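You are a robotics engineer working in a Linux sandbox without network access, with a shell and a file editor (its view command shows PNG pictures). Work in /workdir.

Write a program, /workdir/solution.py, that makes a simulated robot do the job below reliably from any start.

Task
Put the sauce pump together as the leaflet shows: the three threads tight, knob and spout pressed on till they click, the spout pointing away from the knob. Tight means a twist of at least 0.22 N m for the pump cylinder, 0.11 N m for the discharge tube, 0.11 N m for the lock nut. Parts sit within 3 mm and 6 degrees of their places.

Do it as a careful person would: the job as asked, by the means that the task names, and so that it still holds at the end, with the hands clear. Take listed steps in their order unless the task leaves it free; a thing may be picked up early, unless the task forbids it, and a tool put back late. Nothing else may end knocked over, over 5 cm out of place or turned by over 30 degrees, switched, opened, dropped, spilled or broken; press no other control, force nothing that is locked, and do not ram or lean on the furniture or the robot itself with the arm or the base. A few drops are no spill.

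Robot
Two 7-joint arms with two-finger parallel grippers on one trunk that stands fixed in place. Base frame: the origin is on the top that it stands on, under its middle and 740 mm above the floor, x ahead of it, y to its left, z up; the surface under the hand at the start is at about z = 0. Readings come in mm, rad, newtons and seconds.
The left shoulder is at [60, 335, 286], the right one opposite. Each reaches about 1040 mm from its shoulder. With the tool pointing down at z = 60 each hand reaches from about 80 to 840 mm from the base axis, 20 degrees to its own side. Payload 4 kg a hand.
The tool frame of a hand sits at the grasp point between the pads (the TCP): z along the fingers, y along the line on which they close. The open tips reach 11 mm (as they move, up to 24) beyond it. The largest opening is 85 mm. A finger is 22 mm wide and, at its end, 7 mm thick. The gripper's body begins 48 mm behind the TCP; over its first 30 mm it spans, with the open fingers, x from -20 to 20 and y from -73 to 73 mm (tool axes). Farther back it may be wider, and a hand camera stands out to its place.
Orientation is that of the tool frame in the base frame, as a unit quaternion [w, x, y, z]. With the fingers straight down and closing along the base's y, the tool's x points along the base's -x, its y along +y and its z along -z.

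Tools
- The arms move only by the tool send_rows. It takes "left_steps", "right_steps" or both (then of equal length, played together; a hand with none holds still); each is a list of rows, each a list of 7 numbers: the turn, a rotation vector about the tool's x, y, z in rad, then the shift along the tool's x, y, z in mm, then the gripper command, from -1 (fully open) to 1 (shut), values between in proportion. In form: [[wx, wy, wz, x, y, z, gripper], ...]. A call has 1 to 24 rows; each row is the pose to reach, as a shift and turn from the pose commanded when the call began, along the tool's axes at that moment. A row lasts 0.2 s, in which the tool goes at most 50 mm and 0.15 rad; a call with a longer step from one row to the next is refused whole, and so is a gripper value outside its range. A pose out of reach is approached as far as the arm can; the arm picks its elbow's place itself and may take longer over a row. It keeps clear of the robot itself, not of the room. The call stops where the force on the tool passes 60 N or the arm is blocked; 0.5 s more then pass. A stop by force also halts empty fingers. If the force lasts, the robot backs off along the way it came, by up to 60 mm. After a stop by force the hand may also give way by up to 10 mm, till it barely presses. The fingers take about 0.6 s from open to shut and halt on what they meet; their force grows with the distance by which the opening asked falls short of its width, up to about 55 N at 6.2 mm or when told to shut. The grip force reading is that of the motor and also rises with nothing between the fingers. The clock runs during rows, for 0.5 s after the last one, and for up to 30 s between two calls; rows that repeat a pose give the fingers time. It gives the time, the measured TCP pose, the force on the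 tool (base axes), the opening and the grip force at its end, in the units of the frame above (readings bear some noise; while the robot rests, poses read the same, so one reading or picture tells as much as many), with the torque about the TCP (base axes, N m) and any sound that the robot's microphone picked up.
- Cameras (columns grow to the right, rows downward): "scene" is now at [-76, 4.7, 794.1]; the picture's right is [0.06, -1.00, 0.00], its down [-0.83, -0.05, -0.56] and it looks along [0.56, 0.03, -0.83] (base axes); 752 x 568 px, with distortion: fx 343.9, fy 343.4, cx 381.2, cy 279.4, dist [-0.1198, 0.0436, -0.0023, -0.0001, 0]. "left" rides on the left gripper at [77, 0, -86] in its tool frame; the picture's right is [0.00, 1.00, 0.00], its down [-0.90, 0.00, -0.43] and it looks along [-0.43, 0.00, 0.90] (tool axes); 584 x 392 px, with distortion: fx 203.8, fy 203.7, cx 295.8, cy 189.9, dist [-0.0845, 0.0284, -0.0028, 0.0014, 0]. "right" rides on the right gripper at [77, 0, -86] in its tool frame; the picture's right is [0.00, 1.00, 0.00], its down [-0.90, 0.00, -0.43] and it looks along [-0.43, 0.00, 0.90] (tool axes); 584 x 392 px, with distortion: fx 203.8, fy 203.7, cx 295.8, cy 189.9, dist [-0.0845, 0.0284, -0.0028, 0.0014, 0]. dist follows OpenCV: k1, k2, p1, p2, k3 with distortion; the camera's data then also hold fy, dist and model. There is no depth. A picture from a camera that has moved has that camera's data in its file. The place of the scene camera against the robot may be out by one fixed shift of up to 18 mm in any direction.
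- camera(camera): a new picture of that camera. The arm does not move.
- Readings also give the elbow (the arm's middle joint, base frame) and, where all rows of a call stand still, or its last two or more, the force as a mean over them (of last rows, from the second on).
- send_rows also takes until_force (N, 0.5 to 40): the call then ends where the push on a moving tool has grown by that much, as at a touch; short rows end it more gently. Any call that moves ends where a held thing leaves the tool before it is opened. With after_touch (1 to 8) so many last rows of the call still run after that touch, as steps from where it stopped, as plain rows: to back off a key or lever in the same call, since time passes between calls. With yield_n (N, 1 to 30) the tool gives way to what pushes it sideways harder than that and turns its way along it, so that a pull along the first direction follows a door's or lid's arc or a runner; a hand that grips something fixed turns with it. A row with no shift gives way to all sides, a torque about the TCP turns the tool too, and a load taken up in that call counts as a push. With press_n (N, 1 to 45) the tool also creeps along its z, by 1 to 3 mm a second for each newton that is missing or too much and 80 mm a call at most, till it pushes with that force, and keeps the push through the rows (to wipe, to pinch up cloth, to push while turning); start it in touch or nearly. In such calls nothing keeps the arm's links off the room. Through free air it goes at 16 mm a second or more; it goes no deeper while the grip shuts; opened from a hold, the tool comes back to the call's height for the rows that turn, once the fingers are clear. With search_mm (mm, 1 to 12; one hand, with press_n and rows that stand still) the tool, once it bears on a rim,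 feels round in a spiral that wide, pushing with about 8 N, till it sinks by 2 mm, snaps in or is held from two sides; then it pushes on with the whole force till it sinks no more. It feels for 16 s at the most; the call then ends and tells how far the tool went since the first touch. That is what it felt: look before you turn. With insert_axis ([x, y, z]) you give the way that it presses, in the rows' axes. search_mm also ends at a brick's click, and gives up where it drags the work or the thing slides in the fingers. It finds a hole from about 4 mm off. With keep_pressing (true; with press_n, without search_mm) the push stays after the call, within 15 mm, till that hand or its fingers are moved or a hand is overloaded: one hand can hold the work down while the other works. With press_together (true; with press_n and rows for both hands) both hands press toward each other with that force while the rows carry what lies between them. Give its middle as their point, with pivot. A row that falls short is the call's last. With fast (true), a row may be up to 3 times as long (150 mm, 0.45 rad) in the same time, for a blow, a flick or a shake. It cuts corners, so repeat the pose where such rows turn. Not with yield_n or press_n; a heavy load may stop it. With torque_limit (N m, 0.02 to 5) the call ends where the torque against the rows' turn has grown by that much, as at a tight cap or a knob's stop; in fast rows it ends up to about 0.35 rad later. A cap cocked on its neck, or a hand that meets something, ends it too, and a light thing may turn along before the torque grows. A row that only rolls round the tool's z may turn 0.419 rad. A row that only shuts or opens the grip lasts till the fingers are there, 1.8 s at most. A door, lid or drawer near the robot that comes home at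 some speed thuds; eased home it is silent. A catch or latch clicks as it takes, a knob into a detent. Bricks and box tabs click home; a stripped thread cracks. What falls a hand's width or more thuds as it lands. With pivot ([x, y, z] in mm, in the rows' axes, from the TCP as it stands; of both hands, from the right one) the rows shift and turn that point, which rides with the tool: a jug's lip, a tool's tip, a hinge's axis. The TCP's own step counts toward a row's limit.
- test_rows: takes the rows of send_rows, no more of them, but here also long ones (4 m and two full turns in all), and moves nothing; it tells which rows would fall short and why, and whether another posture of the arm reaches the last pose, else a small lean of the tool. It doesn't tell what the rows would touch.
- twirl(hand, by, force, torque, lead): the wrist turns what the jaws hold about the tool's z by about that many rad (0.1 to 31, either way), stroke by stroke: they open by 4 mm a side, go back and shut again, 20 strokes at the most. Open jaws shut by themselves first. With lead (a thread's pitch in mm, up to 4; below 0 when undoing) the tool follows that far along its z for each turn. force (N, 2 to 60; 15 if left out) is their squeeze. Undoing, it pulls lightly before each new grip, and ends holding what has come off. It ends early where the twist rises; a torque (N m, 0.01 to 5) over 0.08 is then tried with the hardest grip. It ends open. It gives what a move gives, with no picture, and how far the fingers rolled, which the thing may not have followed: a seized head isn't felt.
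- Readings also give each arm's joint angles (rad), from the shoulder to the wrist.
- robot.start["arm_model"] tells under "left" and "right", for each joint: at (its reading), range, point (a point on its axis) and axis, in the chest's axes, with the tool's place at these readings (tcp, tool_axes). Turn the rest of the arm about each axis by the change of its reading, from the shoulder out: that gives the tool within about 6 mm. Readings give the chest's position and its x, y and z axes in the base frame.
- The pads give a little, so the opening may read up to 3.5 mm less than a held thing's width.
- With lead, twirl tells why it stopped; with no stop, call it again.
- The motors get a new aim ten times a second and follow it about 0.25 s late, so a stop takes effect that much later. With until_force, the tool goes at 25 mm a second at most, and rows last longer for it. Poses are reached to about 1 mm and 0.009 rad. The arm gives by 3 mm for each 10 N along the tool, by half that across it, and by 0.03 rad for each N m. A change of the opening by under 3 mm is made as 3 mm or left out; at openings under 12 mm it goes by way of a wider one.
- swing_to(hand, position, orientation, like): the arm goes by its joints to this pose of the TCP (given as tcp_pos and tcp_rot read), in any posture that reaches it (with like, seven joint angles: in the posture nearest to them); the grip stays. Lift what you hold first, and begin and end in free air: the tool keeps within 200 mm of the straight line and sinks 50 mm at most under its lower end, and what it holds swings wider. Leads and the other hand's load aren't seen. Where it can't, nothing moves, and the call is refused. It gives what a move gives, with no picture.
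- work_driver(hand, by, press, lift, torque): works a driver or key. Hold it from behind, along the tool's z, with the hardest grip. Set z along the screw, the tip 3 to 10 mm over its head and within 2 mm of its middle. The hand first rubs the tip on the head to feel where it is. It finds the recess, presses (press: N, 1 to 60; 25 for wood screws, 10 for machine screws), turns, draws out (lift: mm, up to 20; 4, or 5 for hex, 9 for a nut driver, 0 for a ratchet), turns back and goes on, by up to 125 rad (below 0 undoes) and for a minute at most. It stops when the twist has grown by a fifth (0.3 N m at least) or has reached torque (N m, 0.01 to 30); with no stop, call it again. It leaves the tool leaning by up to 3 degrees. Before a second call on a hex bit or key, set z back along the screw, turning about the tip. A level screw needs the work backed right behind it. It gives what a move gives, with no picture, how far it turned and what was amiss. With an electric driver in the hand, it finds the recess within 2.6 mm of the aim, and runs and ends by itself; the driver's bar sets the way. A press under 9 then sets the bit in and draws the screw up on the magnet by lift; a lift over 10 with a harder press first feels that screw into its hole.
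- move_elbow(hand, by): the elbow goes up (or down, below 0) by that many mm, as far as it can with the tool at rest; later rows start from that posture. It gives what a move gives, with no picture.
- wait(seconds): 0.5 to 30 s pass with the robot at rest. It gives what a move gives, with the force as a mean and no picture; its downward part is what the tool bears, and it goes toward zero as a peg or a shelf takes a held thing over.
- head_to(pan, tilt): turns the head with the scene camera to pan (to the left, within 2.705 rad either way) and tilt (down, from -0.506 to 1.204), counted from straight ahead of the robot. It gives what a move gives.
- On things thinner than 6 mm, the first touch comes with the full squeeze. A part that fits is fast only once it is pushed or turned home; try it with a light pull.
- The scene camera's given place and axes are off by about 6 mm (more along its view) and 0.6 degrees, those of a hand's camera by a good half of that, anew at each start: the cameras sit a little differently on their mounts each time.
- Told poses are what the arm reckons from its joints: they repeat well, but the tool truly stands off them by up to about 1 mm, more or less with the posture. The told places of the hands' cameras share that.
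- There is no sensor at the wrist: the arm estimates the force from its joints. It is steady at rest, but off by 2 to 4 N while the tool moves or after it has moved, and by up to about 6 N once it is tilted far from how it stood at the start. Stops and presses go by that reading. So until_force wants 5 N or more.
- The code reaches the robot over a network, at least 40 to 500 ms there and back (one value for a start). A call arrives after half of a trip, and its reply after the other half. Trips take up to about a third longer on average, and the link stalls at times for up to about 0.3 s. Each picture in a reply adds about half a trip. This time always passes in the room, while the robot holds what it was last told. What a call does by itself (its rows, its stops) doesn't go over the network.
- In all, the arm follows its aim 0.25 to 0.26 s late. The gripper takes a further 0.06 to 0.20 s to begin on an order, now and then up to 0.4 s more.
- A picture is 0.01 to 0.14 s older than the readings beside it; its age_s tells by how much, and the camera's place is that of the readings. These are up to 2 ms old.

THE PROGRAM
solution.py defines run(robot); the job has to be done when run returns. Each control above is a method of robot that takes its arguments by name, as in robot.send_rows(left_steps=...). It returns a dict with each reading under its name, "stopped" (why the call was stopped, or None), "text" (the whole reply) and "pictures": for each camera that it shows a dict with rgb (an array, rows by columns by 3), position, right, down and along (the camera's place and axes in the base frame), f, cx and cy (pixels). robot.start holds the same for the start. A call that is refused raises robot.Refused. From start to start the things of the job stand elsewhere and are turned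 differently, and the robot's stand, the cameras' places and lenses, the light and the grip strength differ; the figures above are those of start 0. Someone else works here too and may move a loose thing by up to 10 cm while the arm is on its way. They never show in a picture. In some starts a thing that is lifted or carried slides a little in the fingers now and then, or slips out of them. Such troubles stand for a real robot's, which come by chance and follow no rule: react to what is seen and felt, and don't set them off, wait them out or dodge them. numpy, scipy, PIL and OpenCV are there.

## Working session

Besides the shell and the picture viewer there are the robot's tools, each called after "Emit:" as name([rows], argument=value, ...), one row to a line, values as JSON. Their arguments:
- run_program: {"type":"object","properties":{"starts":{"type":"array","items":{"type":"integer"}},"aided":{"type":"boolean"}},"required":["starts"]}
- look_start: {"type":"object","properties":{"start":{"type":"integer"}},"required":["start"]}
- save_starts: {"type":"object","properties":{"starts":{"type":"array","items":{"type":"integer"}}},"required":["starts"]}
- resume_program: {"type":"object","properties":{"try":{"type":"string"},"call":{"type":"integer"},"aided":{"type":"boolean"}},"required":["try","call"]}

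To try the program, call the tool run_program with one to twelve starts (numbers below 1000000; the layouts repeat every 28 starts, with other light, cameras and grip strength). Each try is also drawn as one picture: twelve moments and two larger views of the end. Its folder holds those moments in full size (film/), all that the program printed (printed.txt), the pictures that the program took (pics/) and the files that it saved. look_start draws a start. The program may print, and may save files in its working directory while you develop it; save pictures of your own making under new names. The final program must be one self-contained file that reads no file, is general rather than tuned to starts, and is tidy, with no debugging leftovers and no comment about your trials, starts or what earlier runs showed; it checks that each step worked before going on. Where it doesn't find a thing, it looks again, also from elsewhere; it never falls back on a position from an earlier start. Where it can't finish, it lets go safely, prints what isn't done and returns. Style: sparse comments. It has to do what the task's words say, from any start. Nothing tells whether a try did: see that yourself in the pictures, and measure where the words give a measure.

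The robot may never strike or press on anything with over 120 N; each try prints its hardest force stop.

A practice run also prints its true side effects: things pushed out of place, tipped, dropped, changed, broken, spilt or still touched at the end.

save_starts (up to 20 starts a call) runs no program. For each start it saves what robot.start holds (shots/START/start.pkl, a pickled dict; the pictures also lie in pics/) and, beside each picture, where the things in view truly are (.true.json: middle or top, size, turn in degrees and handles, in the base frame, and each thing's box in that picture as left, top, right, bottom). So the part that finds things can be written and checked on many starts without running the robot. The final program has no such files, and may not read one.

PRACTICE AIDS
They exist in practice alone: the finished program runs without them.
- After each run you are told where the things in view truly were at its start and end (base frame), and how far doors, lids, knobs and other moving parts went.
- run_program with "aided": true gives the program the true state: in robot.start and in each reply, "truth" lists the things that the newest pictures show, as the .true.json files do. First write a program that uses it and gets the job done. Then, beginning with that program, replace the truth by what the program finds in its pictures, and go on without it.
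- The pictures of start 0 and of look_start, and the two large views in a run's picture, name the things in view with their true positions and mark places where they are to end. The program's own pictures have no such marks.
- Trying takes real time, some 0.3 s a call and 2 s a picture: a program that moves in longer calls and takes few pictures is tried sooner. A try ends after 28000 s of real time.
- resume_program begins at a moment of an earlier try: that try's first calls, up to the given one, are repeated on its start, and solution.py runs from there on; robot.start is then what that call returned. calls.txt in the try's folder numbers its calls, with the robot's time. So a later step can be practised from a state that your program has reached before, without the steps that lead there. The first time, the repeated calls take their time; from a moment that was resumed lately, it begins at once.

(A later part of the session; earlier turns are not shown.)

```bash
cd /workdir && cat src/g_parts.py src/h_search.py
```

```text
BOARD_TOP, BODY_TOP = 12.0, 26.0
BOARD_MIDDLE, BOARD_HALF = np.array([0.0, -45.0]), np.array([290.0, 140.0])
BIG_PORT, SMALL_PORT = -24.0, 38.0
SPINS = np.arange(16) * np.pi / 8
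PEGS = [(250, -50, 3, 21), (125, -50, 5.2, 21), (210, 30, 5.2, 27), (150, 35, 9.2, 23), (-200, -120, 3, 21),
        (-195, -50, 4.6, 25), (0, -105, 6.5, 15), (-60, -105, 7.5, 15), (-240, 35, 20, 22), (-130, -105, 16, 25),
        (60, -105, 4, 25), (-258.3, -120, 4, 25), (-258.3, -55, 4, 25), (165, -135, 18, 20), (245, -135, 18, 20)]


def ring(bore, radius, height):
    return lathe((bore, 0), (radius, 0), (radius, height), (bore, height))


BOARD = block((*BOARD_MIDDLE, BOARD_TOP / 2), (*BOARD_HALF, BOARD_TOP / 2), 12)
BODY = (block((0, 0, 18.8), (56.1, 27.1, 6.8))
        + lathe((15.3, BODY_TOP), (15.3, 38), (9.5, 38)).moved(pose((BIG_PORT, 0, 0)))
        + lathe((10.3, BODY_TOP), (10.3, 38), (8, 38)).moved(pose((SMALL_PORT, 0, 0))))
LEAFLET = (block((0, 0, 148.5), (210, 1.5, 148.5), 15).moved(pose((0, -95, 1), rot(-0.47 * EX)))
           + block((0, 0, 1), (210, 96, 1), 15))


def grasp(centre, width, depth, pitch=0.0, side=1, azimuth=0.0):
    """The tool in a part's frame: leaning by pitch from the part's top, the tips `depth` past the centre."""
    z = -np.cos(pitch) * UP - np.sin(pitch) * heading(azimuth)
    y = side * heading(azimuth + np.pi / 2)
    return pose(centre + z * (depth - finger_reach(width)), np.column_stack([np.cross(y, z), y, z]))


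class Part:
    """A part of the pump. Its frame stands on the middle of its lower end, as it is mounted.

    grips: height, radius and tip depths of each place that the fingers can take; the first one serves to mount it.
    tilts: the angles of its axis at which it can rest. leans: those of the hand when it is mounted.
    usual: how well it matches a picture of itself. marked: which of its solids bear the colour.
    """

    def __init__(self, name, shape, colour, grips, tilts=(0,), leans=(0,), home=None, squeeze=7.0, layer="tones",
                 usual=0.6, marked=slice(None)):
        self.name, self.shape, self.colour, self.grips = name, shape, colour, grips
        self.tilts, self.leans, self.home = np.radians(tilts), np.radians(leans), home and pose(home)
        self.squeeze, self.layer, self.usual, self.marked = squeeze, layer, usual, marked
        self.round, self.spins, self.T, self.seat = bool(grips), SPINS, None, None
        self.plain, self.sided = self.round and len(shape.solids) == 1 and not home, False
        self.skin = skin(shape.solids)
        self.middle = (self.skin.min(axis=0) + self.skin.max(axis=0)) / 2
        self.size = np.linalg.norm(self.skin - self.middle, axis=1).max()
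        self.height = self.skin[:, 2].max()

    @cached_property
    def core(self):
        """Points just under its coloured surface."""
        sizes = [(s.T, s.half + s.margin) for s in self.shape.solids[self.marked]]
        return thinned(skin([Solid(T, np.maximum(half - 3, 0.45 * half)) for T, half in sizes]), 24)

    @property
    def centre(self):
        return apply(self.T, self.middle)

    def solids(self, T=None):
        return [s.moved(self.T if T is None else T) for s in self.shape.solids]

    def grasps(self, mounting):
        """Each way to hold it: the tool's pose in its frame, the width held and a cost."""
        pitches = self.leans if mounting else np.radians(np.arange(0, 181, 15))
        return [(grasp(z * UP, 2 * radius, depth, pitch, side) @ pose(aside * EX), 2 * radius,
                 0.5 * k + 0.4 * j + 2.5 * (depth < 1.5) + 2.0 * pitch * mounting + 0.25 * abs(aside))
                for k, (z, radius, depths) in enumerate(self.grips[:1] if mounting else self.grips)
                for j, depth in enumerate(depths) for pitch in pitches for side in (1, -1)
                for aside in ((0, 6, -6) if self.size < 25 and (pitch or not mounting or len(self.tilts) == 1) else (0,))]

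    def rests(self):
        return [rot(EY * tilt) for tilt in self.tilts]

    def layings(self):
        """Ways to put it down, the best first: rests and headings. A squat part rights itself from a lean."""
        if not self.round:
            return [(self.rests()[:2], SPINS[::2])]
        lean = 0.6 * np.arctan2(self.skin[self.skin[:, 2] < 1, 0].max(), self.middle[2])
        lying = [rest for rest in self.rests() if abs(rest[2, 2]) < 0.4]
        return ([(self.rests()[:1], [0.0])] + [([rot(EY * min(lean, 0.7))], SPINS[::2])] * int(lean > 0.45)
                + [([rest], SPINS[::2]) for rest in lying[:1]])

    def end_over_end(self, T):
        return T @ pose(UP * self.height, rot(EX * np.pi))

    def same_poses(self, T):
        """The pose, and the opposite one if nothing is known to tell the ends apart."""
        return [T, self.end_over_end(T)] if self.plain and not self.sided and abs(T[2, 2]) < 0.9 else [T]


class Ball(Part):
    def __init__(self, name, radius, colour):
        super().__init__(name, ball(radius), colour, [(radius, radius, (4.0, 2.0))], leans=(0, 20, 40), squeeze=3.0)
        self.shape.solids = [Solid(pose(UP * radius), (0, 0), radius)]
        self.middle, self.size, self.height, self.plain = UP * radius, radius, 2 * radius, False
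        self.skin = self.middle + radius * np.vstack([np.eye(3), -np.eye(3)])


class Seal(Part):
    """A soft ring: it buckles in any but the lightest grip, and holds best by its flats. The squeezes are tried in turn."""

    def __init__(self):
        super().__init__("seal", ring(16.8, 22.5, 5), "red", [(2.5, 22.5, (9, 1.3))], home=(-130, -105, 20), squeeze=3.0)
        self.home, self.spins = self.home @ roll(np.radians(15)), np.radians(np.arange(0, 360, 30))
        self.on_peg, self.off_peg = deque((1.6, 1.9, 1.3, 2.2, 1.0)), deque(np.arange(0.1, 2.3, 0.35))


class Plate(Part):
    ASKEW = (0.0, 0.13, -0.13, 0.26, -0.26, 0.4, -0.4)

    def __init__(self):
        shape = block((0, 0, 2.5), (60, 28, 2.5))
        for u, radius in ((BIG_PORT, 10.3), (SMALL_PORT, 7.1)):
            shape += hole((u, 0, 5), radius)
        super().__init__("bridge plate", shape, "black", [], home=(205, -135, 21), squeeze=12.0)

    def grasps(self, mounting):
        """To be mounted it is held square. Where it leans on something, it can be taken askew and laid flat."""
        if mounting:
            return [(grasp(np.array([u, 0, 2.5]), 56, depth, pitch, side), 56.0, 0.1 * abs(u - 20) + 0.2 * (7 - depth) + 2 * abs(pitch))
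                    for u in (20, 30) for depth in (7, 1.3) for pitch in (0, 0.3, -0.3) for side in (1, -1)]
        widths = 56 * np.cos(self.ASKEW) + 5 * np.sin(np.abs(self.ASKEW))
        return [(pose((u, 0, 2.5), rot(-askew * EX)) @ grasp(np.zeros(3), width, depth + 28 * np.sin(abs(askew)), pitch, side),
                 width, 0.02 * abs(u) + 1.3 - depth + 6 * abs(askew) + 2 * abs(pitch))
                for askew, width in zip(self.ASKEW, widths) for u in (0, 20, -20, 40, -40) for depth in (1.3, 0.4)
                for pitch in (0, 0.2, -0.2) for side in (1, -1)]

    def layings(self):
        return [([rot(askew * EX) for askew in self.ASKEW], SPINS[::4])]


class Spout(Part):
    def __init__(self):
        shape = lathe((6.4, 0), (10.8, 0), (10.8, 15.3), (10.8, 20.2), (6.3, 24.3)) + pipe(
            [(0, 0, 24.3), (0, 0, 34.5), (2.3, 0, 39.8), (7.5, 0, 42), (45, 0, 42.6), (51.6, 0, 39.7), (62, 0, 24.8)], 5.9)
        super().__init__("spout", shape, "red", [])

    def grasps(self, mounting):
        ways = [(grasp(10 * UP, 21.6, depth, pitch, side, azimuth) @ pose(aside * EX), 21.6,
                 1.5 * abs(pitch - 0.8) + 0.1 * (9 - depth) + 0.15 * abs(aside))
                for depth in (9, 6, 4) for pitch in np.radians((30, 40, 50, 60, 70, 80, 90))
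                for azimuth in (np.pi / 2, -np.pi / 2) for side in (1, -1) for aside in (0, 5, -5)]
        if mounting:
            return ways
        return ways + [(pose((x, 0, 42.3), rot(EY * np.pi / 2)) @ grasp(np.zeros(3), 11.8, depth, pitch, side, azimuth + lean),
                        11.8, 0.5 + 0.03 * abs(x - 26) + 0.2 * (6 - depth) + abs(lean))
                       for x in (26, 18, 36) for depth in (6, 3, 1) for pitch in np.radians((65, 78, 90, 102, 115))
                       for side in (1, -1) for azimuth in (np.pi / 2, -np.pi / 2) for lean in (0, 0.25, -0.25)]

    def rests(self):
        return [rot(EX * np.radians(tilt)) for tilt in (102, -102, 80, -80)]


def thinned(items, count):
    return items[np.random.default_rng(0).permutation(len(items))[:count]]


def skin(solids):
    """Points spread over the outside of the solids."""
    points = []
    for s in solids:
        spans = [np.linspace(-h, h, 2 + int(h / 6)) for h in s.half]
        if len(spans) == 2:
            angles = np.linspace(0, 2 * np.pi, 4 * (2 + int(s.half[0] / 10)), endpoint=False)
            local = [s.half[0] * heading(a) + z * UP for a in angles for z in spans[1]]
        else:
            local = lattice(*spans, 0)[:, :3]
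        points.append(apply(s.T, local))
    return np.vstack(points)


def kit():
    """The parts in the leaflet's order."""
    cylinder = lathe((16.5, 0), (19.6, 0), (19.6, 2.4), (20.7, 2.4), (20.7, 15.4), (20.3, 15.4), (20.3, 84.6), (16.5, 84.6))
    tube = lathe((11.3, 0), (14.6, 0), (14.6, 17.5), (7.5, 24), (7.5, 74.5), (11.7, 74.5), (11.7, 90.5), (5.7, 90.5),
                 (5.7, 135), (3.7, 135))
    plunger = lathe((0, 0), (16.1, 0), (16.1, 14.5), (3.9, 14.5), (3.9, 167.3), (3.0, 168.5), (0, 168.5))
    bush = lathe((4.2, 0), (9.2, 0), (9.2, 5.2), (14, 5.2), (14, 15), (4.2, 15))
    knob = lathe((4.5, 0), (10.5, 0), (10.5, 12), (18.9, 15.2), (18.9, 24.3), (13.1, 31.2), (0, 31.2))
    collars = [Part(f"{which} collar", ring(4.4, 11.3, 10), "blue", [(5, 11.3, (4, 2))], (0, 90), (0, 15, 30),
                    home=(-258.3, v, 17), squeeze=4.0) for which, v in (("first", -55), ("second", -120))]
    return [
        Part("body", BODY, "steel", [], usual=0.5, marked=slice(1)),
        Ball("white ball", 8.0, "white"),
        Ball("blue ball", 6.5, "blue"),
        Seal(),
        Part("cylinder", cylinder, "steel", [(68, 20.3, (10, 14)), (50, 20.3, (12, 8))], (0, 90, 180), squeeze=12.0),
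        Part("discharge tube", tube, "steel", [(82.5, 11.7, (7.5, 5)), (60, 7.5, (8, 5)), (112, 5.7, (7, 4))], (0, 92.3, 84),
             squeeze=12.0, usual=0.42),
        Part("plunger", plunger, "white", [(150, 3.9, (10,)), (60, 3.9, (7, 4)), (90, 3.9, (6, 3)), (30, 3.9, (7, 4)),
                                           (7.2, 16.1, (6, 3))], (0, 94.5), usual=0.4, marked=slice(1)),
        Plate(),
        Part("lock nut", ring(6.9, 13.6, 12), "brass", [(6, 13.6, (3.5, 2))], (0, 45, 90), squeeze=12.0),
        Part("guide bush", bush, "white", [(10.1, 14, (4, 2, 1))], (0, 45, 90, 135, 180), (25, 32), squeeze=4.0),
        *collars,
        Part("spring", ring(7, 9, 50), "wire", [(36, 9, (7, 4)), (25, 9, (7, 4)), (14, 9, (7, 4))], (0, 90), squeeze=3.0,
             layer="grain", usual=0.38),
        Part("washer", ring(4.6, 11.9, 5), "red", [(2.5, 11.9, (5, 1.3))], leans=(0, 15, 30), home=(60, -105, 21), squeeze=4.0),
        Part("knob", knob, "black", [(20, 18.9, (6, 4, 9)), (6, 10.5, (4,))], (0, 55, 70, 90, 180), usual=0.65),
        Spout()]
def open_pixels(view, solids):
    """1 where the picture shows the table or what lies on it, 0 where one of the solids is in the way."""
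    rows, columns = view.rgb.shape[:2]
    uv = np.stack(np.meshgrid(np.arange(1, columns, 3.0), np.arange(1, rows, 3.0)), 2)
    rays = cv2.undistortPoints(((uv - view.centre) / view.focal).reshape(-1, 1, 2), np.eye(3), view.dist)[:, 0]
    rays, eye = np.column_stack([rays, np.ones(len(rays))]) @ view.place[:3, :3].T, view.eye
    ground = eye + rays * (eye[2] / np.maximum(-rays[:, 2:], 0.2))
    free = rays[:, 2] < -0.2
    for solid in solids:
        free[free] = ~solid.hides(ground[free], eye, 2.5)
    return cv2.resize(free.reshape(uv.shape[:2]).astype(np.float32), (columns, rows))


def resting(part, axes, place):
    """The part's pose with its middle over the place and its lowest point at the place's height."""
    lowest = (part.skin @ axes.T)[:, 2].min() if not isinstance(part, Ball) else (axes @ part.middle)[2] - part.size
    return pose(place - (axes @ part.middle) * (1, 1, 0) - lowest * UP, axes)


class Search:
    """Edges and colours of several views, gathered on level planes, in which outlines are tried everywhere."""

    CELL, STEP, LEVELS, BINS, RIM = 2.0, 6.0, 11, 8, 46

    def __init__(self, views, board, known, low, high):
        self.board = board
        self.grid = np.stack(np.meshgrid(*[np.arange(a, b, self.CELL) for a, b in zip(low, high)], [0.0]), -1)[:, :, 0]
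        rows, columns = self.grid.shape[:2]
        rims = [bar((*(BOARD_MIDDLE + BOARD_HALF * a), 8), (*(BOARD_MIDDLE + BOARD_HALF * b), 8), 0.5, 4).moved(board)
                for a, b in (((1, 1), (1, -1)), ((1, -1), (-1, -1)), ((-1, -1), (-1, 1)), ((-1, 1), (1, 1)))]
        layers = [(v, open_pixels(v, v.blinds + known), open_pixels(v, rims)) for v in views]
        self.edges = np.zeros((self.LEVELS, self.BINS, rows + 2 * self.RIM, columns + 2 * self.RIM), np.int8)
        self.colours = np.zeros((self.LEVELS, len(COLOURS)) + self.edges.shape[2:], np.int8)
        inner = np.s_[self.RIM:-self.RIM, self.RIM:-self.RIM]
        for level in range(self.LEVELS):
            points = apply(board, self.grid + UP * level * self.STEP).astype(np.float32)
            total = sum(self.contribution(points, *layer) for layer in layers)
            mean = total[..., 1:3] / (total[..., :1] + 0.02)
            for k in range(self.BINS):
                angle = 2 * np.pi * k / self.BINS
                along = cv2.GaussianBlur(mean[..., 0] * np.cos(angle) + mean[..., 1] * np.sin(angle), (0, 0), 0.6)
                self.edges[level, k][inner] = 100 * np.clip(along, -0.15, 0.6)
            self.colours[level][(slice(None), *inner)] = np.moveaxis(total[..., 4:] / (total[..., 3:4] + 0.02), 2, 0) / 2.55

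    def contribution(self, points, view, free, off_rims):
        coarse = points[::4, ::4]
        way = view.eye - coarse
        far = np.linalg.norm(way, axis=2)
        wide = np.stack(np.meshgrid(np.arange(points.shape[1]) / 4, np.arange(points.shape[0]) / 4), 2).astype(np.float32)
        spread = cv2.remap(np.dstack([view.project(coarse), (way[..., 2] / far) ** 4 * (250 / far) ** 2]).astype(np.float32),
                           wide, None, cv2.INTER_LINEAR, borderMode=cv2.BORDER_REPLICATE)
        uv = np.ascontiguousarray(spread[..., :2])
        weight = cv2.erode(cv2.remap(free, uv, None, cv2.INTER_LINEAR), np.ones((3, 3))) * spread[..., 2]
        tones = sample(view.tones, uv)
        gx, gy = (cv2.Sobel(tones, cv2.CV_32F, *d, scale=0.125) for d in ((1, 0), (0, 1)))
        scale = 1 / ((gx * gx + gy * gy).sum(2) + 0.035**2)
        ones, trust = np.ones_like(weight), sample(off_rims, uv)
        found = [trust, (gy * gy - gx * gx).sum(2) * scale * trust, -2 * (gx * gy).sum(2) * scale * trust]
        return np.dstack(found + [ones, cv2.remap(view.colours, uv, None, cv2.INTER_NEAREST)]) * weight[..., None]

    def mean(self, maps, points, kinds):
        rows, columns = self.grid.shape[:2]
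        total = np.zeros((rows, columns), np.int16)
        cells = np.round(points / (self.CELL, self.CELL, self.STEP)).astype(int) + (self.RIM, self.RIM, 0)
        for (x, y, level), kind in zip(cells, kinds):
            total += maps[min(level, self.LEVELS - 1), kind, y:y + rows, x:x + columns]
        return total * np.float32(0.01 / len(points))

    def proposals(self, part, count):
        """The likeliest few poses of the part for each way that it can rest."""
        outside = (np.abs(self.grid[..., :2] - BOARD_MIDDLE) - BOARD_HALF).max(axis=2)
        surfaces = [(BOARD_TOP, outside < 0.5 * part.size), (0.0, outside > -0.5 * part.size)]
        inner, found = part.core, []
        for rest in part.rests():
            base = resting(part, rest, np.zeros(3))
            shape = part.shape.moved(base)
            points, tangents, _ = shape.edges(UP * 3000)
            if (points[:, 2] < 54).sum() < 12:
                points, tangents = shape.creases[:, :3], shape.creases[:, 3:6]
            keep = thinned(np.flatnonzero(points[:, 2] < 54), 70)
            points, slopes = points[keep], np.arctan2(tangents[keep, 1], tangents[keep, 0])
            inside = apply(base, inner)
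            inside = inside[inside[:, 2] < 54]
            turns = 1 if part.round and abs(rest[2, 2]) > 0.99 else int(1.3 * part.size) + 4
            best, poses, which = np.zeros(outside.shape, np.float32), [], np.zeros(outside.shape, np.int16)
            for yaw in np.linspace(0, 2 * np.pi, turns, endpoint=False):
                bins = np.round((slopes + yaw) * self.BINS / np.pi).astype(int) % self.BINS
                for height, allowed in surfaces:
                    T = pose(UP * height, rot(UP * yaw))
                    tint = self.mean(self.colours, apply(T, inside), [COLOURS.index(part.colour)] * len(inside))
                    outline = self.mean(self.edges, apply(T, points), bins)
                    score = (0.3 * tint**2 if part.colour == "wire" else (outline + 0.03) * (0.1 + tint)) * allowed
                    which[score > best] = len(poses)
                    best = np.maximum(best, score)
                    poses.append(T @ base)
            peaks = np.argwhere((best == cv2.dilate(best, np.ones((7, 7)))) & (best > 0.02))
            peaks = sorted(map(tuple, peaks), key=lambda at: -best[at])[:count]
            found += [(best[at], self.board @ pose(self.grid[at]) @ poses[which[at]]) for at in peaks]
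        top = max((score for score, _ in found), default=0)
        return [T for score, T in found if score > 0.3 * top]


def tint(part, T, views, solids):
    """How far the pictures show the part's colour where it would be."""
    points, seen = apply(T, part.core), []
    for view in views:
        uv = view.project(points[view.sees(points, solids)]).round().astype(int)
        seen += list(view.colours[uv[:, 1], uv[:, 0], COLOURS.index(part.colour)])
    return float(np.sum(seen)) / 255 / (len(seen) + 1)


def hover(part, T, board):
    """How far the part's lowest point is over the board or the table."""
    points = apply(inverse(board) @ T, part.skin if not isinstance(part, Ball) else [part.middle])
    ground = BOARD_TOP * (np.abs(points[:, :2] - BOARD_MIDDLE) < BOARD_HALF - 2).all(axis=1)
    return (points[:, 2] - ground).min() - part.size * isinstance(part, Ball)


def settle_on(part, T, views, solids, spread, board):
    """Fits a resting part near T to the views. Gives its pose and its likeness, about 1 for the real thing."""
    points, chosen = apply(T, part.core), []
    for view in sorted(views, key=lambda v: norm(v.eye - points.mean(axis=0))):
        if len(chosen) < 4 and view.sees(points, solids, 10).mean() > 0.35:
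            chosen.append(view)
    if isinstance(part, Ball):
        turns = np.zeros((6, 0))
    elif part.round:
        flat = abs(T[2, 2]) > 0.99 and part.height > 0.8 * part.size
        turn = spread * (0.012 if flat else min(0.06, 2.0 / part.size))
        turns = freedom(0, (turn, turn, 0), T[:3, :3])
    else:
        turns = freedom(0, spread * 0.035)
    T, support = fit(part.shape, T, chosen, np.hstack([freedom((spread, spread, min(spread, 3.0))), turns]), solids, layer=part.layer)
    space = hover(part, T, board)
    if chosen and 0.8 < abs(space) and space < 4:
        sight = unit(sum(unit(view.eye - apply(T, part.middle)) for view in chosen))
        down = fit(part.shape, shifted(T, -space * sight / max(sight[2], 0.5)), chosen,
                   np.hstack([freedom((1.5, 1.5, 0.2)), 0.3 * turns]), solids, layer=part.layer, tries=200)
        T, support = down if space < -1.5 or down[1] > 0.88 * support else (T, support)
    mirrors = part.colour == "steel" and part.round and abs(T[2, 2]) > 0.98
    return T, support * (0.25 + 0.75 * max(tint(part, T, chosen, solids), 0.65 * mirrors)) / part.usual


def try_rests(part, found, views, solids, board):
    """Tries the fit again with a round part resting in each of its ways."""
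    T = found[0]
    turns = np.arctan2(T[1, 2], T[0, 2]) + SPINS[::4]
    place = np.r_[apply(T, part.middle)[:2], apply(T, part.skin)[:, 2].min() - hover(part, T, board)]
    for rest in part.rests() if part.round and not isinstance(part, Ball) else ():
        for turn in turns if abs(rest[2, 2]) < 0.99 else turns[:1]:
            rival = settle_on(part, resting(part, rot(UP * turn) @ rest, place), views, solids, 3.0, board)
            found = rival if rival[1] > found[1] + 0.06 else found
    return found


def polish(part, found, views, solids, tries, board):
    """Tries the fit again from turned poses, for a part that leans on something."""
    rng = np.random.default_rng(2)
    for _ in range(0 if isinstance(part, Ball) else tries):
        T = found[0]
        start = motion(np.r_[0, 0, 0, rng.normal(size=3) * min(0.4, 9 / part.size)], apply(T, part.middle)) @ T
        found = max(found, settle_on(part, start, views, solids, 3.5, board), key=lambda f: f[1])
    return found


def find_board(view):
    """The board's rough pose, from its colour; it may be the wrong way round."""
    grid = np.stack(np.meshgrid(np.arange(0, 1100, 3.0), np.arange(-600, 600, 3.0), [BOARD_TOP]), -1)[:, :, 0]
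    hue, depth, light = np.moveaxis(cv2.cvtColor(sample(view.rgb, view.project(grid)), cv2.COLOR_RGB2HSV), 2, 0)
    mask = cv2.morphologyEx(np.uint8((hue > 15) & (hue < 38) & (depth > 120) & (light > 40)), cv2.MORPH_OPEN, np.ones((3, 3)))
    count, labels, stats, _ = cv2.connectedComponentsWithStats(mask)
    if count < 2:
        return None
    centre, size, angle = cv2.minAreaRect(grid[labels == 1 + np.argmax(stats[1:, 4])][:, :2].astype(np.float32))
    if np.abs(np.sort(size)[::-1] - 2 * BOARD_HALF).max() > 45:
        return None
    return pose((*centre, 0), rot(UP * np.radians((angle + 90 * (size[0] < size[1])) % 180))) @ pose((*-BOARD_MIDDLE, 0))


def find_leaflet(view, board, views):
    """The leaflet's pose behind the board, roughly from the scene's view and then from the others."""
    poses = np.array([board @ pose((u, v, 0), rot(UP * yaw)) for u in range(-200, 201, 12) for v in range(220, 340, 8)
                      for yaw in np.arange(-0.4, 0.41, 0.04)], np.float32)
    points, tangents, _ = LEAFLET.edges(apply(inverse(board @ pose((0, 270, 0))), view.eye))
    keep = thinned(np.arange(len(points)), 70)
    tones, scores = cv2.GaussianBlur(view.tones[..., 0], (0, 0), 1.5), []
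    for batch in np.array_split(poses, 20):
        uv, ahead = (view.project(p @ batch[:, :3, :3].transpose(0, 2, 1) + batch[:, None, :3, 3])
                     for p in (points[keep], points[keep] + tangents[keep]))
        across = 2.5 * unit(ahead - uv)[..., ::-1] * (1, -1)
        scores.append(np.minimum(np.abs(sample(tones, uv + across) - sample(tones, uv - across)), 0.15).mean(axis=1))
    rough = poses[np.argsort(-np.concatenate(scores))[:24:4]].astype(float)
    return max((fit(LEAFLET, T, views, freedom((18, 14, 0), (0, 0, 0.03))) for T in rough), key=lambda f: f[1])
```

```bash
cd /workdir && cat src/i_bench.py
```

```text
TABLE = Solid(pose((500, 0, -50)), (2000, 2000, 50))
POSTS = [Solid(pose((60, y, 150)), (60, 190)) for y in (-335, 335)] + [Solid(pose((-60, 0, 400)), (70, 50, 450))]
TOOL_DOWN = axes_from(-UP, -EX)
PARKING = {"left": pose((300, 450, 350), TOOL_DOWN), "right": pose((420, -520, 380), TOOL_DOWN)}
SURVEY = {"right": [(-330, 60, 305, 0.0), (-340, -80, 305, -0.8), (-200, -100, 305, -1.6), (-130, 70, 305, -0.8)],
          "left": [(60, 40, 400, 3.1), (230, 70, 305, 3.1), (230, -120, 305, 2.3), (30, -150, 305, 1.6),
                   (40, 70, 305, 1.6), (-130, 0, 305, 2.3)]}
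ALIKE = 0.55


class Bench:
    """The robot, and what it knows of the things before it."""

    def __init__(self, robot):
        self.robot, self.state, self.heard = robot, robot.start, []
        self.arms = {name: Arm(self, name) for name in HANDS}
        self.parts = {part.name: part for part in kit()}
        self.body, self.plate = self.parts["body"], self.parts["bridge plate"]
        self.body.seat = np.eye(4)
        self.board, self.last, self.fixtures, self.mistaken, self.failures = None, None, [], [], {}
        self.moved, self.released, self.doubted, self.unsure, self.locked = set(), set(), [], [], False

    def surfaces(self):
        return [TABLE, BOARD.solids[0].moved(self.board)]

    def things(self, *without):
        return self.fixtures + [solid for part in self.parts.values() if part.T is not None and part not in without
                                for solid in part.solids()]

    def solids(self, *without):
        return self.surfaces() + self.things(*without)

    def loose(self):
        held = [arm.part for arm in self.arms.values()]
        return [part for part in self.parts.values() if part.seat is None and part not in held]

    def make_way(self, arm, solids=None):
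        """Parks the other arm."""
        for other in self.arms.values():
            if other is not arm and gap(other.T, PARKING[other.name])[0] > 30:
                other.travel(PARKING[other.name], solids or self.solids())

    def unknown_room(self):
        """Where things may be, as long as they haven't been seen."""
        return [TABLE, *POSTS, Solid(self.board @ pose((0, -40, 90)), (420, 200, 85)),
                Solid(self.board @ pose((0, 330, 135)), (380, 115, 135))]

    def view_from_above(self, arm, place, roll, solids):
        """A picture from a place over the board, or from as near to it as the arm gets."""
        eye, down = apply(self.board, place), rot(UP * roll) @ -self.board[:3, 1]
        inward = unit((arm.kin.points[1] - eye) * (1, 1, 0))
        poses = np.array([arm.camera_pose(eye + back * inward, eye + back * inward - UP + 0.2 * d, d)
                          for back in range(0, 181, 30) for d in (rot(UP * turn) @ down for turn in (0, 0.8, -0.8))])
        costs = arm.effort(poses, solids) + 0.2 * np.arange(len(poses))
        costs[clearance(carried(arm.body(), poses), solids) < 8] = np.inf
        for k in [k for k in np.argsort(costs) if np.isfinite(costs[k])][:3]:
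            try:
                arm.travel(poses[k], solids)
                return [arm.picture()]
            except Trouble:
                continue
        return []

    def survey(self, solids, aside=0.0):
        views = []
        for name, places in SURVEY.items():
            arm = self.arms[name]
            self.make_way(arm, solids)
            arm.grip(FULLY_OPEN)
            for u, v, z, roll in places:
                views += self.view_from_above(arm, (u + aside, v + aside, z), roll, solids)
        return views

    def scene(self):
        return View(self.robot.camera(camera="scene")["pictures"]["scene"])

    def get_bearings(self):
        """Finds the board, the leaflet and the parts, and learns how the cameras sit on the hands."""
        for arm in self.arms.values():
            arm.move(shifted(arm.T, UP * max(1.0, 360 - arm.T[2, 3])))
        for arm in self.arms.values():
            arm.travel(PARKING[arm.name], [Solid(pose((500, 0, 0)), (2000, 2000, 280))])
        overview = self.scene()
        self.board = find_board(overview)
        for tilt in (1.15, 0.8):
            if self.board is None:
                self.robot.head_to(pan=0.0, tilt=tilt)
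                overview = self.scene()
                self.board = find_board(overview)
        if self.board is None:
            raise Trouble("the board is not to be seen")
        views = self.survey(self.unknown_room())
        homed = [part for part in self.parts.values() if part.home is not None]
        scenery = sum((part.shape.moved(part.home) for part in homed), BOARD + BODY)
        turned = self.board @ pose((*2 * BOARD_MIDDLE, 0), rot(UP * np.pi))
        self.board, _ = max((fit(scenery, T, views, freedom((16, 16, 0), (0, 0, 0.02))) for T in (self.board, turned)),
                            key=lambda f: f[1])
        self.board, support = adjust(scenery, self.board, views, 8.0)
        if support < 0.3:
            raise Trouble("the board does not look as it should")
        leaflet, support = find_leaflet(overview, self.board, views)
        stand = LEAFLET.solids + [Solid(pose((0, 40, 80)), (170, 55, 80))]
        self.body.T = self.board
        self.fixtures = POSTS + [
            Solid(self.board @ pose((u, v, top / 2)), (radius, top / 2)) for u, v, radius, top in PEGS] + (
            [s.moved(leaflet, 0.5) for s in stand] if support > 0.2 else self.unknown_room()[-1:])
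        self.search(views, (-540, -290), (480, 250))
        for arm in reversed(self.arms.values()):
            self.make_way(arm)
            views += self.study(arm, self.over_body(arm), self.board[:3, 3] + 30 * UP)
        self.board, _ = adjust(scenery, self.board, views, 3.0, self.things(self.body, *homed)[len(self.fixtures):])
        self.body.T = self.board

    def over_body(self, arm):
        poses = np.array([self.board @ pose(UP * z, rot(UP * turn) @ TOOL_DOWN)
                          for z in (100, 150, 220) for turn in np.arange(0, 6.2, np.pi / 4)])
        costs = arm.effort(poses, self.solids()) + poses[:, 2, 3] / 50
        costs[clearance(carried(arm.body(), poses), self.solids()) < 15] = np.inf
        return poses[np.argmin(costs)]

    def search(self, views, low, high):
        """Looks for all missing parts within a rectangle on the board's axes. Gives the finds that stayed doubtful."""
        if not views:
            return []
        for part in self.loose():
            if part.T is None and part.home is not None:
                T, likeness = settle_on(part, self.board @ part.home, views, POSTS, 1.0, self.board)
                part.T = T if likeness > ALIKE else None
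        missing = [part for part in self.loose() if part.T is None]
        known, doubts = self.things(), []
        maps = Search(views, self.board, known, low, high)
        finds = [(*settle_on(part, T, views, known, 3.5, self.board), part) for part in missing for T in maps.proposals(part, 4)]
        for *found, part in sorted(finds, key=lambda f: -f[1]):
            centre = apply(found[0], part.middle)
            if part.T is not None or found[1] < 0.24 or any(p is part and norm(c - centre) < 8 for p, c in self.mistaken):
                continue
            if found[1] < 0.6 and part.size < 25 and not self.occupied(part, found[0]):
                found = try_rests(part, found, views, known, self.board)
            T, likeness = polish(part, found, views, known, 8, self.board) if found[1] < 0.9 else found
            if not self.occupied(part, T):
                if likeness > ALIKE:
                    part.T = T
                elif not any(p is part and norm(c - centre) < 40 for p, c in doubts):
                    doubts.append((part, centre))
        return doubts

    def occupied(self, part, T):
        points = apply(T, thinned(skin([Solid(s.T, 0.5 * s.half) for s in part.shape.solids]), 60))
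        inside = [solid.distance(points) < 1 for solid in self.things(part)]
        return np.any(inside, axis=0).mean() > 0.15

    def search_around(self, views, point, reach=150):
        middle = apply(inverse(self.board), point)[:2]
        self.search(views, middle - reach, middle + reach)

    def look_around(self, point, height):
        arm = min(self.arms.values(), key=lambda a: norm(a.kin.points[1] - point))
        self.make_way(arm)
        arm.grip(FULLY_OPEN)
        u, v, _ = apply(inverse(self.board), point)
        views = [view for du, dv in ((-70, 0), (70, 0), (0, -70))
                 for view in self.view_from_above(arm, (u + du, min(v, 90) + dv, height), SURVEY[arm.name][1][3], self.solids())]
        self.search_around(views, point, 0.8 * height)

    def locate(self, part, near=None):
        """Makes sure that the part's place is known, looking again, closer and from elsewhere if need be."""
        if part.T is None and near is not None:
            self.look_around(near, 310)
        for aside in (0.0, -50.0):
            if part.T is None:
                views = self.survey(self.solids(), aside)
                self.recheck(views)
                doubts = self.search(views, (-620, -330), (560, 330))
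                self.mistaken = []
                for centre in [c for p, c in doubts if p is part][:2]:
                    if part.T is None:
                        self.look_around(centre, 210 + 0.6 * max(p.height for p in self.loose() if p.T is None))
        if part.T is None:
            raise Missing(f"the {part.name} is not to be found")

    def recheck(self, views, *without):
        """Forgets the places of loose parts that are plainly no longer there. Gives those places."""
        gone = []
        for part in self.loose():
            if part.T is not None and part not in without:
                others, points = self.things(part), apply(part.T, part.core)
                clear = [v for v in views if norm(v.eye - part.centre) < 380 and v.sees(points, others, 25).mean() > 0.8]
                if clear and settle_on(part, part.T, clear, others, 2.0, self.board)[1] < 0.4:
                    gone.append(part.centre)
                    part.T = None
        return gone

    def study(self, arm, T, point, onward=(), aside=0 * EX):
        """Two pictures of a point: one with the tool turned about it, and one from near T."""
        solids, views = self.solids(), []
        for turns, beyond in (((1.57, -1.57, 1.1, -1.1, 0.6, -0.6), ()), ((0.0,), onward)):
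            choices = [(turn, lift, share) for turn in turns for lift in (0, 25, 60, 110) for share in (1, 0)]
            poses = np.array([motion(np.r_[0, 0, lift, 0, 0, turn], point) @ T @ pose(aside * share)
                              for turn, lift, share in choices])
            costs = arm.effort(poses, solids) + [1.2 * abs(abs(turn) - 1.57) + lift / 50 - share for turn, lift, share in choices]
            room = clearance(carried(arm.body(), poses), solids)
            costs += np.where(room > min(8.0, room.max() - 1), 0, np.inf)
            eyes = (poses @ arm.mount)[:, :3, 3]
            costs += [3 * any(s.hides(point[None], eye, 0)[0] and s.distance(point) > 1 for s in solids) for eye in eyes]
            best = [k for k in np.argsort(costs) if np.isfinite(costs[k])]
            for k, insist in [(k, False) for k in best[:3]] + [(k, True) for k in best[:len(turns) == 1]]:
                try:
                    arm.travel(poses[k], solids, beyond, insist)
                except Trouble:
                    continue
                views.append(arm.picture())
                break
        return views
```

```bash
cd /workdir && cat src/j_handling.py
```

```text
SLACK, LIFT = 12.0, 30.0
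DEPTH_TRUST = 0.3  # a single camera tells distance poorly


class Handler(Bench):
    """Picks parts up, turns them the right way up and puts them down."""

    def chances(self, arm, part, T, ways):
        """For the part at T, per way of holding it: the cost and the part's pose, spun about its axis if it is round."""
        top = np.arctan2(T[2, 1], T[2, 0]) if abs(T[2, 2]) < 0.98 else 0.0
        spins = np.array([T @ roll(top + a) for a in part.spins] if part.round else [T])
        tools = spins[None] @ np.array([way[0] for way in ways])[:, None]
        costs = np.where((tools[..., 2, 2] < 0.03) & (np.abs(tools[..., 2, 1]) < 0.75), 0.0, np.inf)
        costs += 1.5 * np.abs(tools[..., 2, 1]) + 0.8 * (1 + tools[..., 2, 2]) ** 2
        things, own, widths = self.things(part), part.solids(T), np.array([way[1] for way in ways])
        for width in set(widths):
            shut, wide = hand_spheres(width), hand_spheres(min(FULLY_OPEN, width + SLACK))
            for spheres, back, up, solids, least in (
                    (shut, 0, 0, self.surfaces(), 1.0), (HAND_BODY, 0, 0, self.surfaces(), 5.0),
                    (shut, 0, 0, own, -0.6), (shut, 0, 0, things, 1.0),
                    (wide, 0, 0, self.surfaces(), 1.0), (wide, 0, 0, things, 1.0), (wide, 25, 0, things + own, 2.0),
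                    (wide, 50, 0, things + own, 3.0), (shut, 0, 15, things, 1.5), (shut, 0, LIFT, things, 3.0)):
                live = np.isfinite(costs) & (widths == width)[:, None]
                room = clearance(carried(spheres, pose(up * UP) @ tools[live] @ pose((0, 0, -back))), solids, 8.0)
                costs[live] += np.where(room < least, np.inf, 0.2 * (8 - room) * (solids is things))
        live = np.isfinite(costs)
        costs[live] += np.maximum(*(arm.effort(tools[live] @ pose((0, 0, -back)), self.solids(part)) for back in (0, 50)))
        return costs.min(axis=1), spins[costs.argmin(axis=1)]

    def plan(self, part, ways, places):
        """The cheapest arm, way, pose of the part now and pose at one of the (pose, cost) places; None if there is none."""
        best = (np.inf, None)
        for arm, now in [(arm, T) for arm in self.arms.values() for T in part.same_poses(part.T)]:
            first, starts = self.chances(arm, part, now, ways)
            first += [way[2] + 2.0 * self.failures.get((part.name, arm.name, way[0].tobytes()), 0) for way in ways]
            first += 0.5 * (gap(arm.T, PARKING[arm.name])[0] < 30)
            for T, extra in places:
                usable = np.flatnonzero(first + extra < best[0])
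                if len(usable):
                    second, ends = self.chances(arm, part, T, [ways[k] for k in usable])
                    total = first[usable] + second + extra
                    k = total.argmin()
                    if total[k] < best[0]:
                        best = (total[k], (arm, ways[usable[k]], starts[usable[k]], ends[k]))
        return best

    def free_spots(self, part, count=3):
        """Places on the board with the most room round them."""
        grid = np.array([(u, v, BOARD_TOP) for u in range(-240, 241, 12) for v in range(-150, 61, 12)], float)
        points = apply(self.board, grid)
        room = np.full(len(grid), 75.0)
        for solid in self.things(part):
            tall = max(solid.T[2, 3] + solid.half[-1] - 40, 0)
            room = np.minimum(room, solid.distance(points + 3 * UP) - min(0.25 * tall, 30))
        worth, spots = room - 0.04 * np.abs(grid[:, 0] - 40) + 0.05 * grid[:, 1], []
        for _ in range(count):
            k = worth.argmax()
            spots.append((points[k], (75 - room[k]) / 30))
            worth[np.linalg.norm(points - points[k], axis=1) < 70] = -np.inf
        return spots

    def put_down_places(self, part, rests, turns):
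        """Poses at free spots. Where the fingers need it, a part that can't topple may be let go 4 mm over the board."""
        places = [(resting(part, rot(UP * turn) @ rest, spot + 4 * UP * (part.height * abs(rest[2, 2]) < 40)), cost)
                  for spot, cost in self.free_spots(part) for rest in rests for turn in turns]
        room = clearance(carried(np.pad(part.skin, ((0, 0), (0, 1))), np.array([T for T, _ in places])), self.things(part))
        return [place for place, space in zip(places, room) if space > 6]

    def next_move(self, part, seat):
        """How to take the part: to its seat if that can be done well, else to a spot where it rests better."""
        direct = self.plan(part, part.grasps(True), [(seat, 0.0)])
        if direct[0] < 7.0:
            return direct[1], True
        ways = part.grasps(False)
        for rests, turns in part.layings():
            places = self.put_down_places(part, rests, turns)
            if not part.round or abs(rests[0][2, 2]) < 0.4:
                places = [(T, cost + self.cost_after(part, self.fallen(part, T), seat)) for T, cost in places]
            cost, plan = self.plan(part, ways, places)
            if plan and (direct[1] is None or (cost < direct[0] + 4 and part.name not in self.moved)):
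                return plan, False
        if direct[1] is None:
            raise Trouble(f"no hand can take the {part.name}")
        return direct[1], True

    def cost_after(self, part, T, seat):
        """What the next move would cost with the part put down at T."""
        before, part.T = part.T, T
        if part.round:
            cost = self.plan(part, part.grasps(False), self.put_down_places(part, part.rests()[:1], [0.0])[:1])[0]
        else:
            cost = self.plan(part, part.grasps(True), [(seat, 0.0)])[0]
        part.T = before
        return cost

    def fallen(self, part, T):
        """How the part comes to rest when it is let go at T, just over the board."""
        axes = axes_from(UP, T[:3, 0]) if T[2, 2] > 0.7 else T[:3, :3]
        return resting(part, axes, np.r_[apply(T, part.middle)[:2], self.board[2, 3] + BOARD_TOP])

    def levelled(self, part):
        """The part's pose, set level on what bears it if it plainly stands there."""
        if part.T[2, 2] < 0.95:
            return part.T
        T = pose(axes=axes_from(UP, part.T[:3, 0]))
        T = shifted(T, part.centre - apply(T, part.middle))
        at_home = part.home is not None and norm(T[:3, 3] - (self.board @ part.home)[:3, 3]) < 4
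        space = T[2, 3] - (self.board @ part.home)[2, 3] if at_home else hover(part, T, self.board)
        foot = apply(inverse(self.board) @ T, part.skin[part.skin[:, 2] < 1])
        borne = (np.abs(foot[:, :2] - BOARD_MIDDLE) < BOARD_HALF).all(axis=1).mean()
        plain = part.T[2, 2] > 0.995 or (part.size < 25 and borne in (0, 1))
        return shifted(T, -space * UP) if plain and abs(space) < 2.5 else part.T

    def examine(self, part, views):
        """Measures a loose part in close views. Tells whether all is still much as it was thought to be."""
        before, others = part.T, self.things(part)
        found = settle_on(part, before, views, others, 3.0, self.board)
        if (part.size < 25 and part.home is None) or found[1] < 0.7:
            found = try_rests(part, found, views, others, self.board)
        if found[1] < 0.8:
            found = polish(part, found, views, others, 12, self.board)
        gone, centre = self.recheck(views, part), part.centre
        part.T = settle_on(part, found[0], views, others, 1.0, self.board)[0] if found[1] > ALIKE - 0.13 else None
        if part.T is None:
            self.mistaken.append((part, centre))
            gone.append(centre)
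        for point in gone[-1:]:
            self.search_around(views, point)
        self.locate(part, centre)
        part.T = self.levelled(part)
        if part.plain and part.T[:3, 2] @ before[:3, 2] < -0.5:
            part.T = part.end_over_end(part.T)
        if part.round:
            part.T = part.T @ pose(axes=axes_from(UP, part.T[:3, :3].T @ before[:3, 0]))
        far, turned = gap(before @ pose(part.middle), part.T @ pose(part.middle))
        return not gone and far < 5 and turned < 0.15

    def take(self, arm, part, way):
        """Grips the part and lifts it. Tells whether it did, or found things changed first."""
        grip, width, _ = way
        self.make_way(arm)
        arm.grip(FULLY_OPEN if width > 40 else 70.0)
        tool = part.T @ grip
        views = self.study(arm, tool @ pose((0, 0, -50)), part.centre, [tool, shifted(tool, LIFT * UP)])
        if not views:
            raise Trouble(f"the {arm.name} hand can't get at the {part.name}")
        if not self.examine(part, views):
            return False
        before = part.T
        self.close_on(arm, part, way)
        arm.move(shifted(arm.aim, LIFT * UP), shift=8.0)
        self.check_grip(arm)
        if isinstance(part, Seal) and self.measure_held(arm, [arm.picture()]) < 0.22:
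            self.let_go(arm)
            part.T = before
        return arm.part is part

    def off_ground(self, tool, width):
        """The tool's pose, raised if the fingers would touch the board or the table."""
        return shifted(tool, UP * max(0.0, 1.2 - clearance(carried(hand_spheres(width), tool[None]), self.surfaces())[0]))

    def pinch_lightly(self, arm, seal, width):
        """Shuts on the seal, and anew a little wider till the motor feels next to nothing."""
        squeezes = seal.on_peg if seal.T[2, 3] > self.board[2, 3] + BOARD_TOP + 4 else seal.off_peg
        opening = width - squeezes[0]
        squeezes.rotate(-1)
        arm.grip(opening)
        for _ in range(7):
            force = float(arm.reading("gripper_force"))
            if force < 1.0:
                return
            opening += 0.25 + 0.06 * min(force, 8.0)
            arm.grip(width + 7)
            arm.grip(opening)

    def close_on(self, arm, part, way):
        grip, width, _ = way
        tool = self.off_ground(part.T @ grip, width)
        arm.opening = min(FULLY_OPEN, width + SLACK)
        arm.travel(tool @ pose((0, 0, -45)), self.solids(), [tool, shifted(tool, LIFT * UP)])
        if arm.move(tool, shift=8.0, until_force=12.0):
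            arm.move(tool @ pose((0, 0, -50)))
            raise Trouble(f"the fingers met something at the {part.name}")
        arm.settle(tool, 0.6, 2)
        if isinstance(part, Seal):
            self.pinch_lightly(arm, part, width)
        else:
            arm.grip(max(0.0, width - part.squeeze))
        held = inverse(arm.T) @ part.T
        held[1, 3] -= apply(held @ grip, UP * (finger_reach(width) - 5))[1]
        arm.part, arm.held, arm.gripped, arm.touched, part.T = part, held, arm.width, False, None
        self.released.discard(part.name)
        if not -5.0 < arm.width - width < 2.5 or (width > part.squeeze + 1 and arm.width < width - part.squeeze - 0.5):
            self.let_go(arm)
            raise Trouble(f"the fingers missed the {part.name}")

    def check_grip(self, arm):
        if arm.width < arm.gripped - 1.5:
            raise Dropped(f"the {arm.part.name} slipped from the fingers")

    def let_go(self, arm):
        """Opens the hand and draws it back."""
        part = arm.part
        part.T, arm.part = arm.T @ arm.held, None
        arm.grip(min(FULLY_OPEN, arm.gripped + SLACK + 2))
        arm.aim = arm.T
        arm.move(arm.aim @ pose((0, 0, -50)), shift=15.0)

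    def measure_held(self, arm, views):
        """Finds how the part sits between the fingers. It may have slid downward or swung round."""
        part, views = arm.part, [view.in_hand() for view in views]
        pivot = apply(inverse(arm.held), (0, 0, finger_reach(arm.width) - 7))
        down = axes_from(-arm.T[2, :3] * (1, 0, 1))
        turns = np.array([0.01, 0.03, 0.01]) * (not isinstance(part, Ball))
        spin = freedom(0, (0, 0, 0.04 * isinstance(part, Spout)), arm.held[:3, :3])
        free = np.hstack([freedom((0.9, 0.9, 0.15), axes=down), freedom(0, turns), spin])
        T, support = fit(part.shape, arm.held, views, free, pivot=pivot, layer=part.layer)
        deeper = (T[:3, 3] - arm.held[:3, 3]) @ down[:, 0]
        found = (shifted(T, -(1 - DEPTH_TRUST) * deeper * down[:, 0]), support)
        for slid in (3.0, 8.0):
            free = np.hstack([freedom((0.25, 0.8, 3.0), axes=down), freedom(0, turns * (1, 2, 1))])
            T, support = fit(part.shape, shifted(arm.held, slid * down[:, 2]), views, free, pivot=pivot, layer=part.layer)
            if support > found[1] + 0.04 and (apply(T, part.middle) - apply(arm.held, part.middle)) @ down[:, 2] > 1.5:
                found, arm.touched = (T, support), False
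        for swing in (0.25, -0.25, 0.5, -0.5) if found[1] < 0.7 * part.usual and turns.any() else ():
            start = motion(np.r_[0, 0, 0, swing * EY], apply(arm.held, pivot)) @ arm.held
            free = np.hstack([freedom((1.0, 0.8, 2.0), axes=down), freedom(0, turns * (1, 3, 1))])
            T, support = fit(part.shape, start, views, free, pivot=pivot, layer=part.layer)
            if support > found[1] + 0.12:
                found = (T, support)
        arm.held = found[0]
        return found[1]

    def tool_for(self, arm, T):
        """The tool's pose that brings the held part to T; a round part may be spun about its axis."""
        return T @ inverse(arm.held)

    def put_down(self, arm, T):
        part, tool = arm.part, self.tool_for(arm, T)
        arm.travel(shifted(tool, LIFT * UP), self.solids(), [tool, tool @ pose((0, 0, -50))])
        self.check_grip(arm)
        self.measure_held(arm, [arm.picture()])
        tool = self.off_ground(self.tool_for(arm, shifted(T, -(hover(part, T, self.board) + 0.3) * UP)), arm.gripped)
        arm.move(shifted(tool, 6 * UP), shift=10.0)
        arm.move(arm.aimed_at(tool), shift=1.6, until_force=8.0)
        self.let_go(arm)
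        part.T = self.fallen(part, T)
        self.moved.add(part.name)

    def fetch(self, part, seat):
        """Gets the part into a hand that can mount it. Gives the arm, and the seat's pose spun to suit that hand."""
        for _ in range(8):
            self.locate(part)
            (arm, way, part.T, end), final = self.next_move(part, seat)
            key = (part.name, arm.name, way[0].tobytes())
            self.failures[key] = self.failures.get(key, 0) + 1
            taken = self.take(arm, part, way)
            self.failures[key] -= 1
            if taken and final:
                return arm, end
            if taken:
                self.put_down(arm, end)
        raise Trouble(f"the {part.name} could not be brought into the hand")

    def set_aside(self, arm):
        """Puts the held part down at a free spot, lying or standing as it is held."""
        part = arm.part
        now = (arm.T @ arm.held)[:3, :3]
        rests = [axes_from(rest[:, 2], now[:, 0]) if part.round and abs(rest[2, 2]) > 0.99 else rest
                 for rest in part.rests() if not 0.09 < abs(rest[2, 2]) < 0.99 or not part.round]
        places = [(T @ roll(spin), cost) for T, cost in self.put_down_places(part, rests, SPINS[::2])
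                  for spin in (SPINS[::4] if part.round and abs(T[2, 2]) < 0.99 else (0,))]
        tools = np.array([self.tool_for(arm, T) for T, _ in places])
        costs = arm.effort(tools, self.solids()) + [cost + gap(arm.T, T)[1] for (_, cost), T in zip(places, tools)]
        costs[clearance(carried(hand_spheres(min(FULLY_OPEN, arm.gripped + SLACK + 2)), tools), self.solids()) < 1] = np.inf
        if not np.isfinite(costs.min()):
            raise Trouble(f"there is no room to put the {part.name} down")
        self.put_down(arm, places[costs.argmin()][0])

    def look_again(self, part):
        """Finds a loose part anew, from above."""
        near, part.T = part.centre * (1, 1, 0), None
        self.locate(part, near)
```

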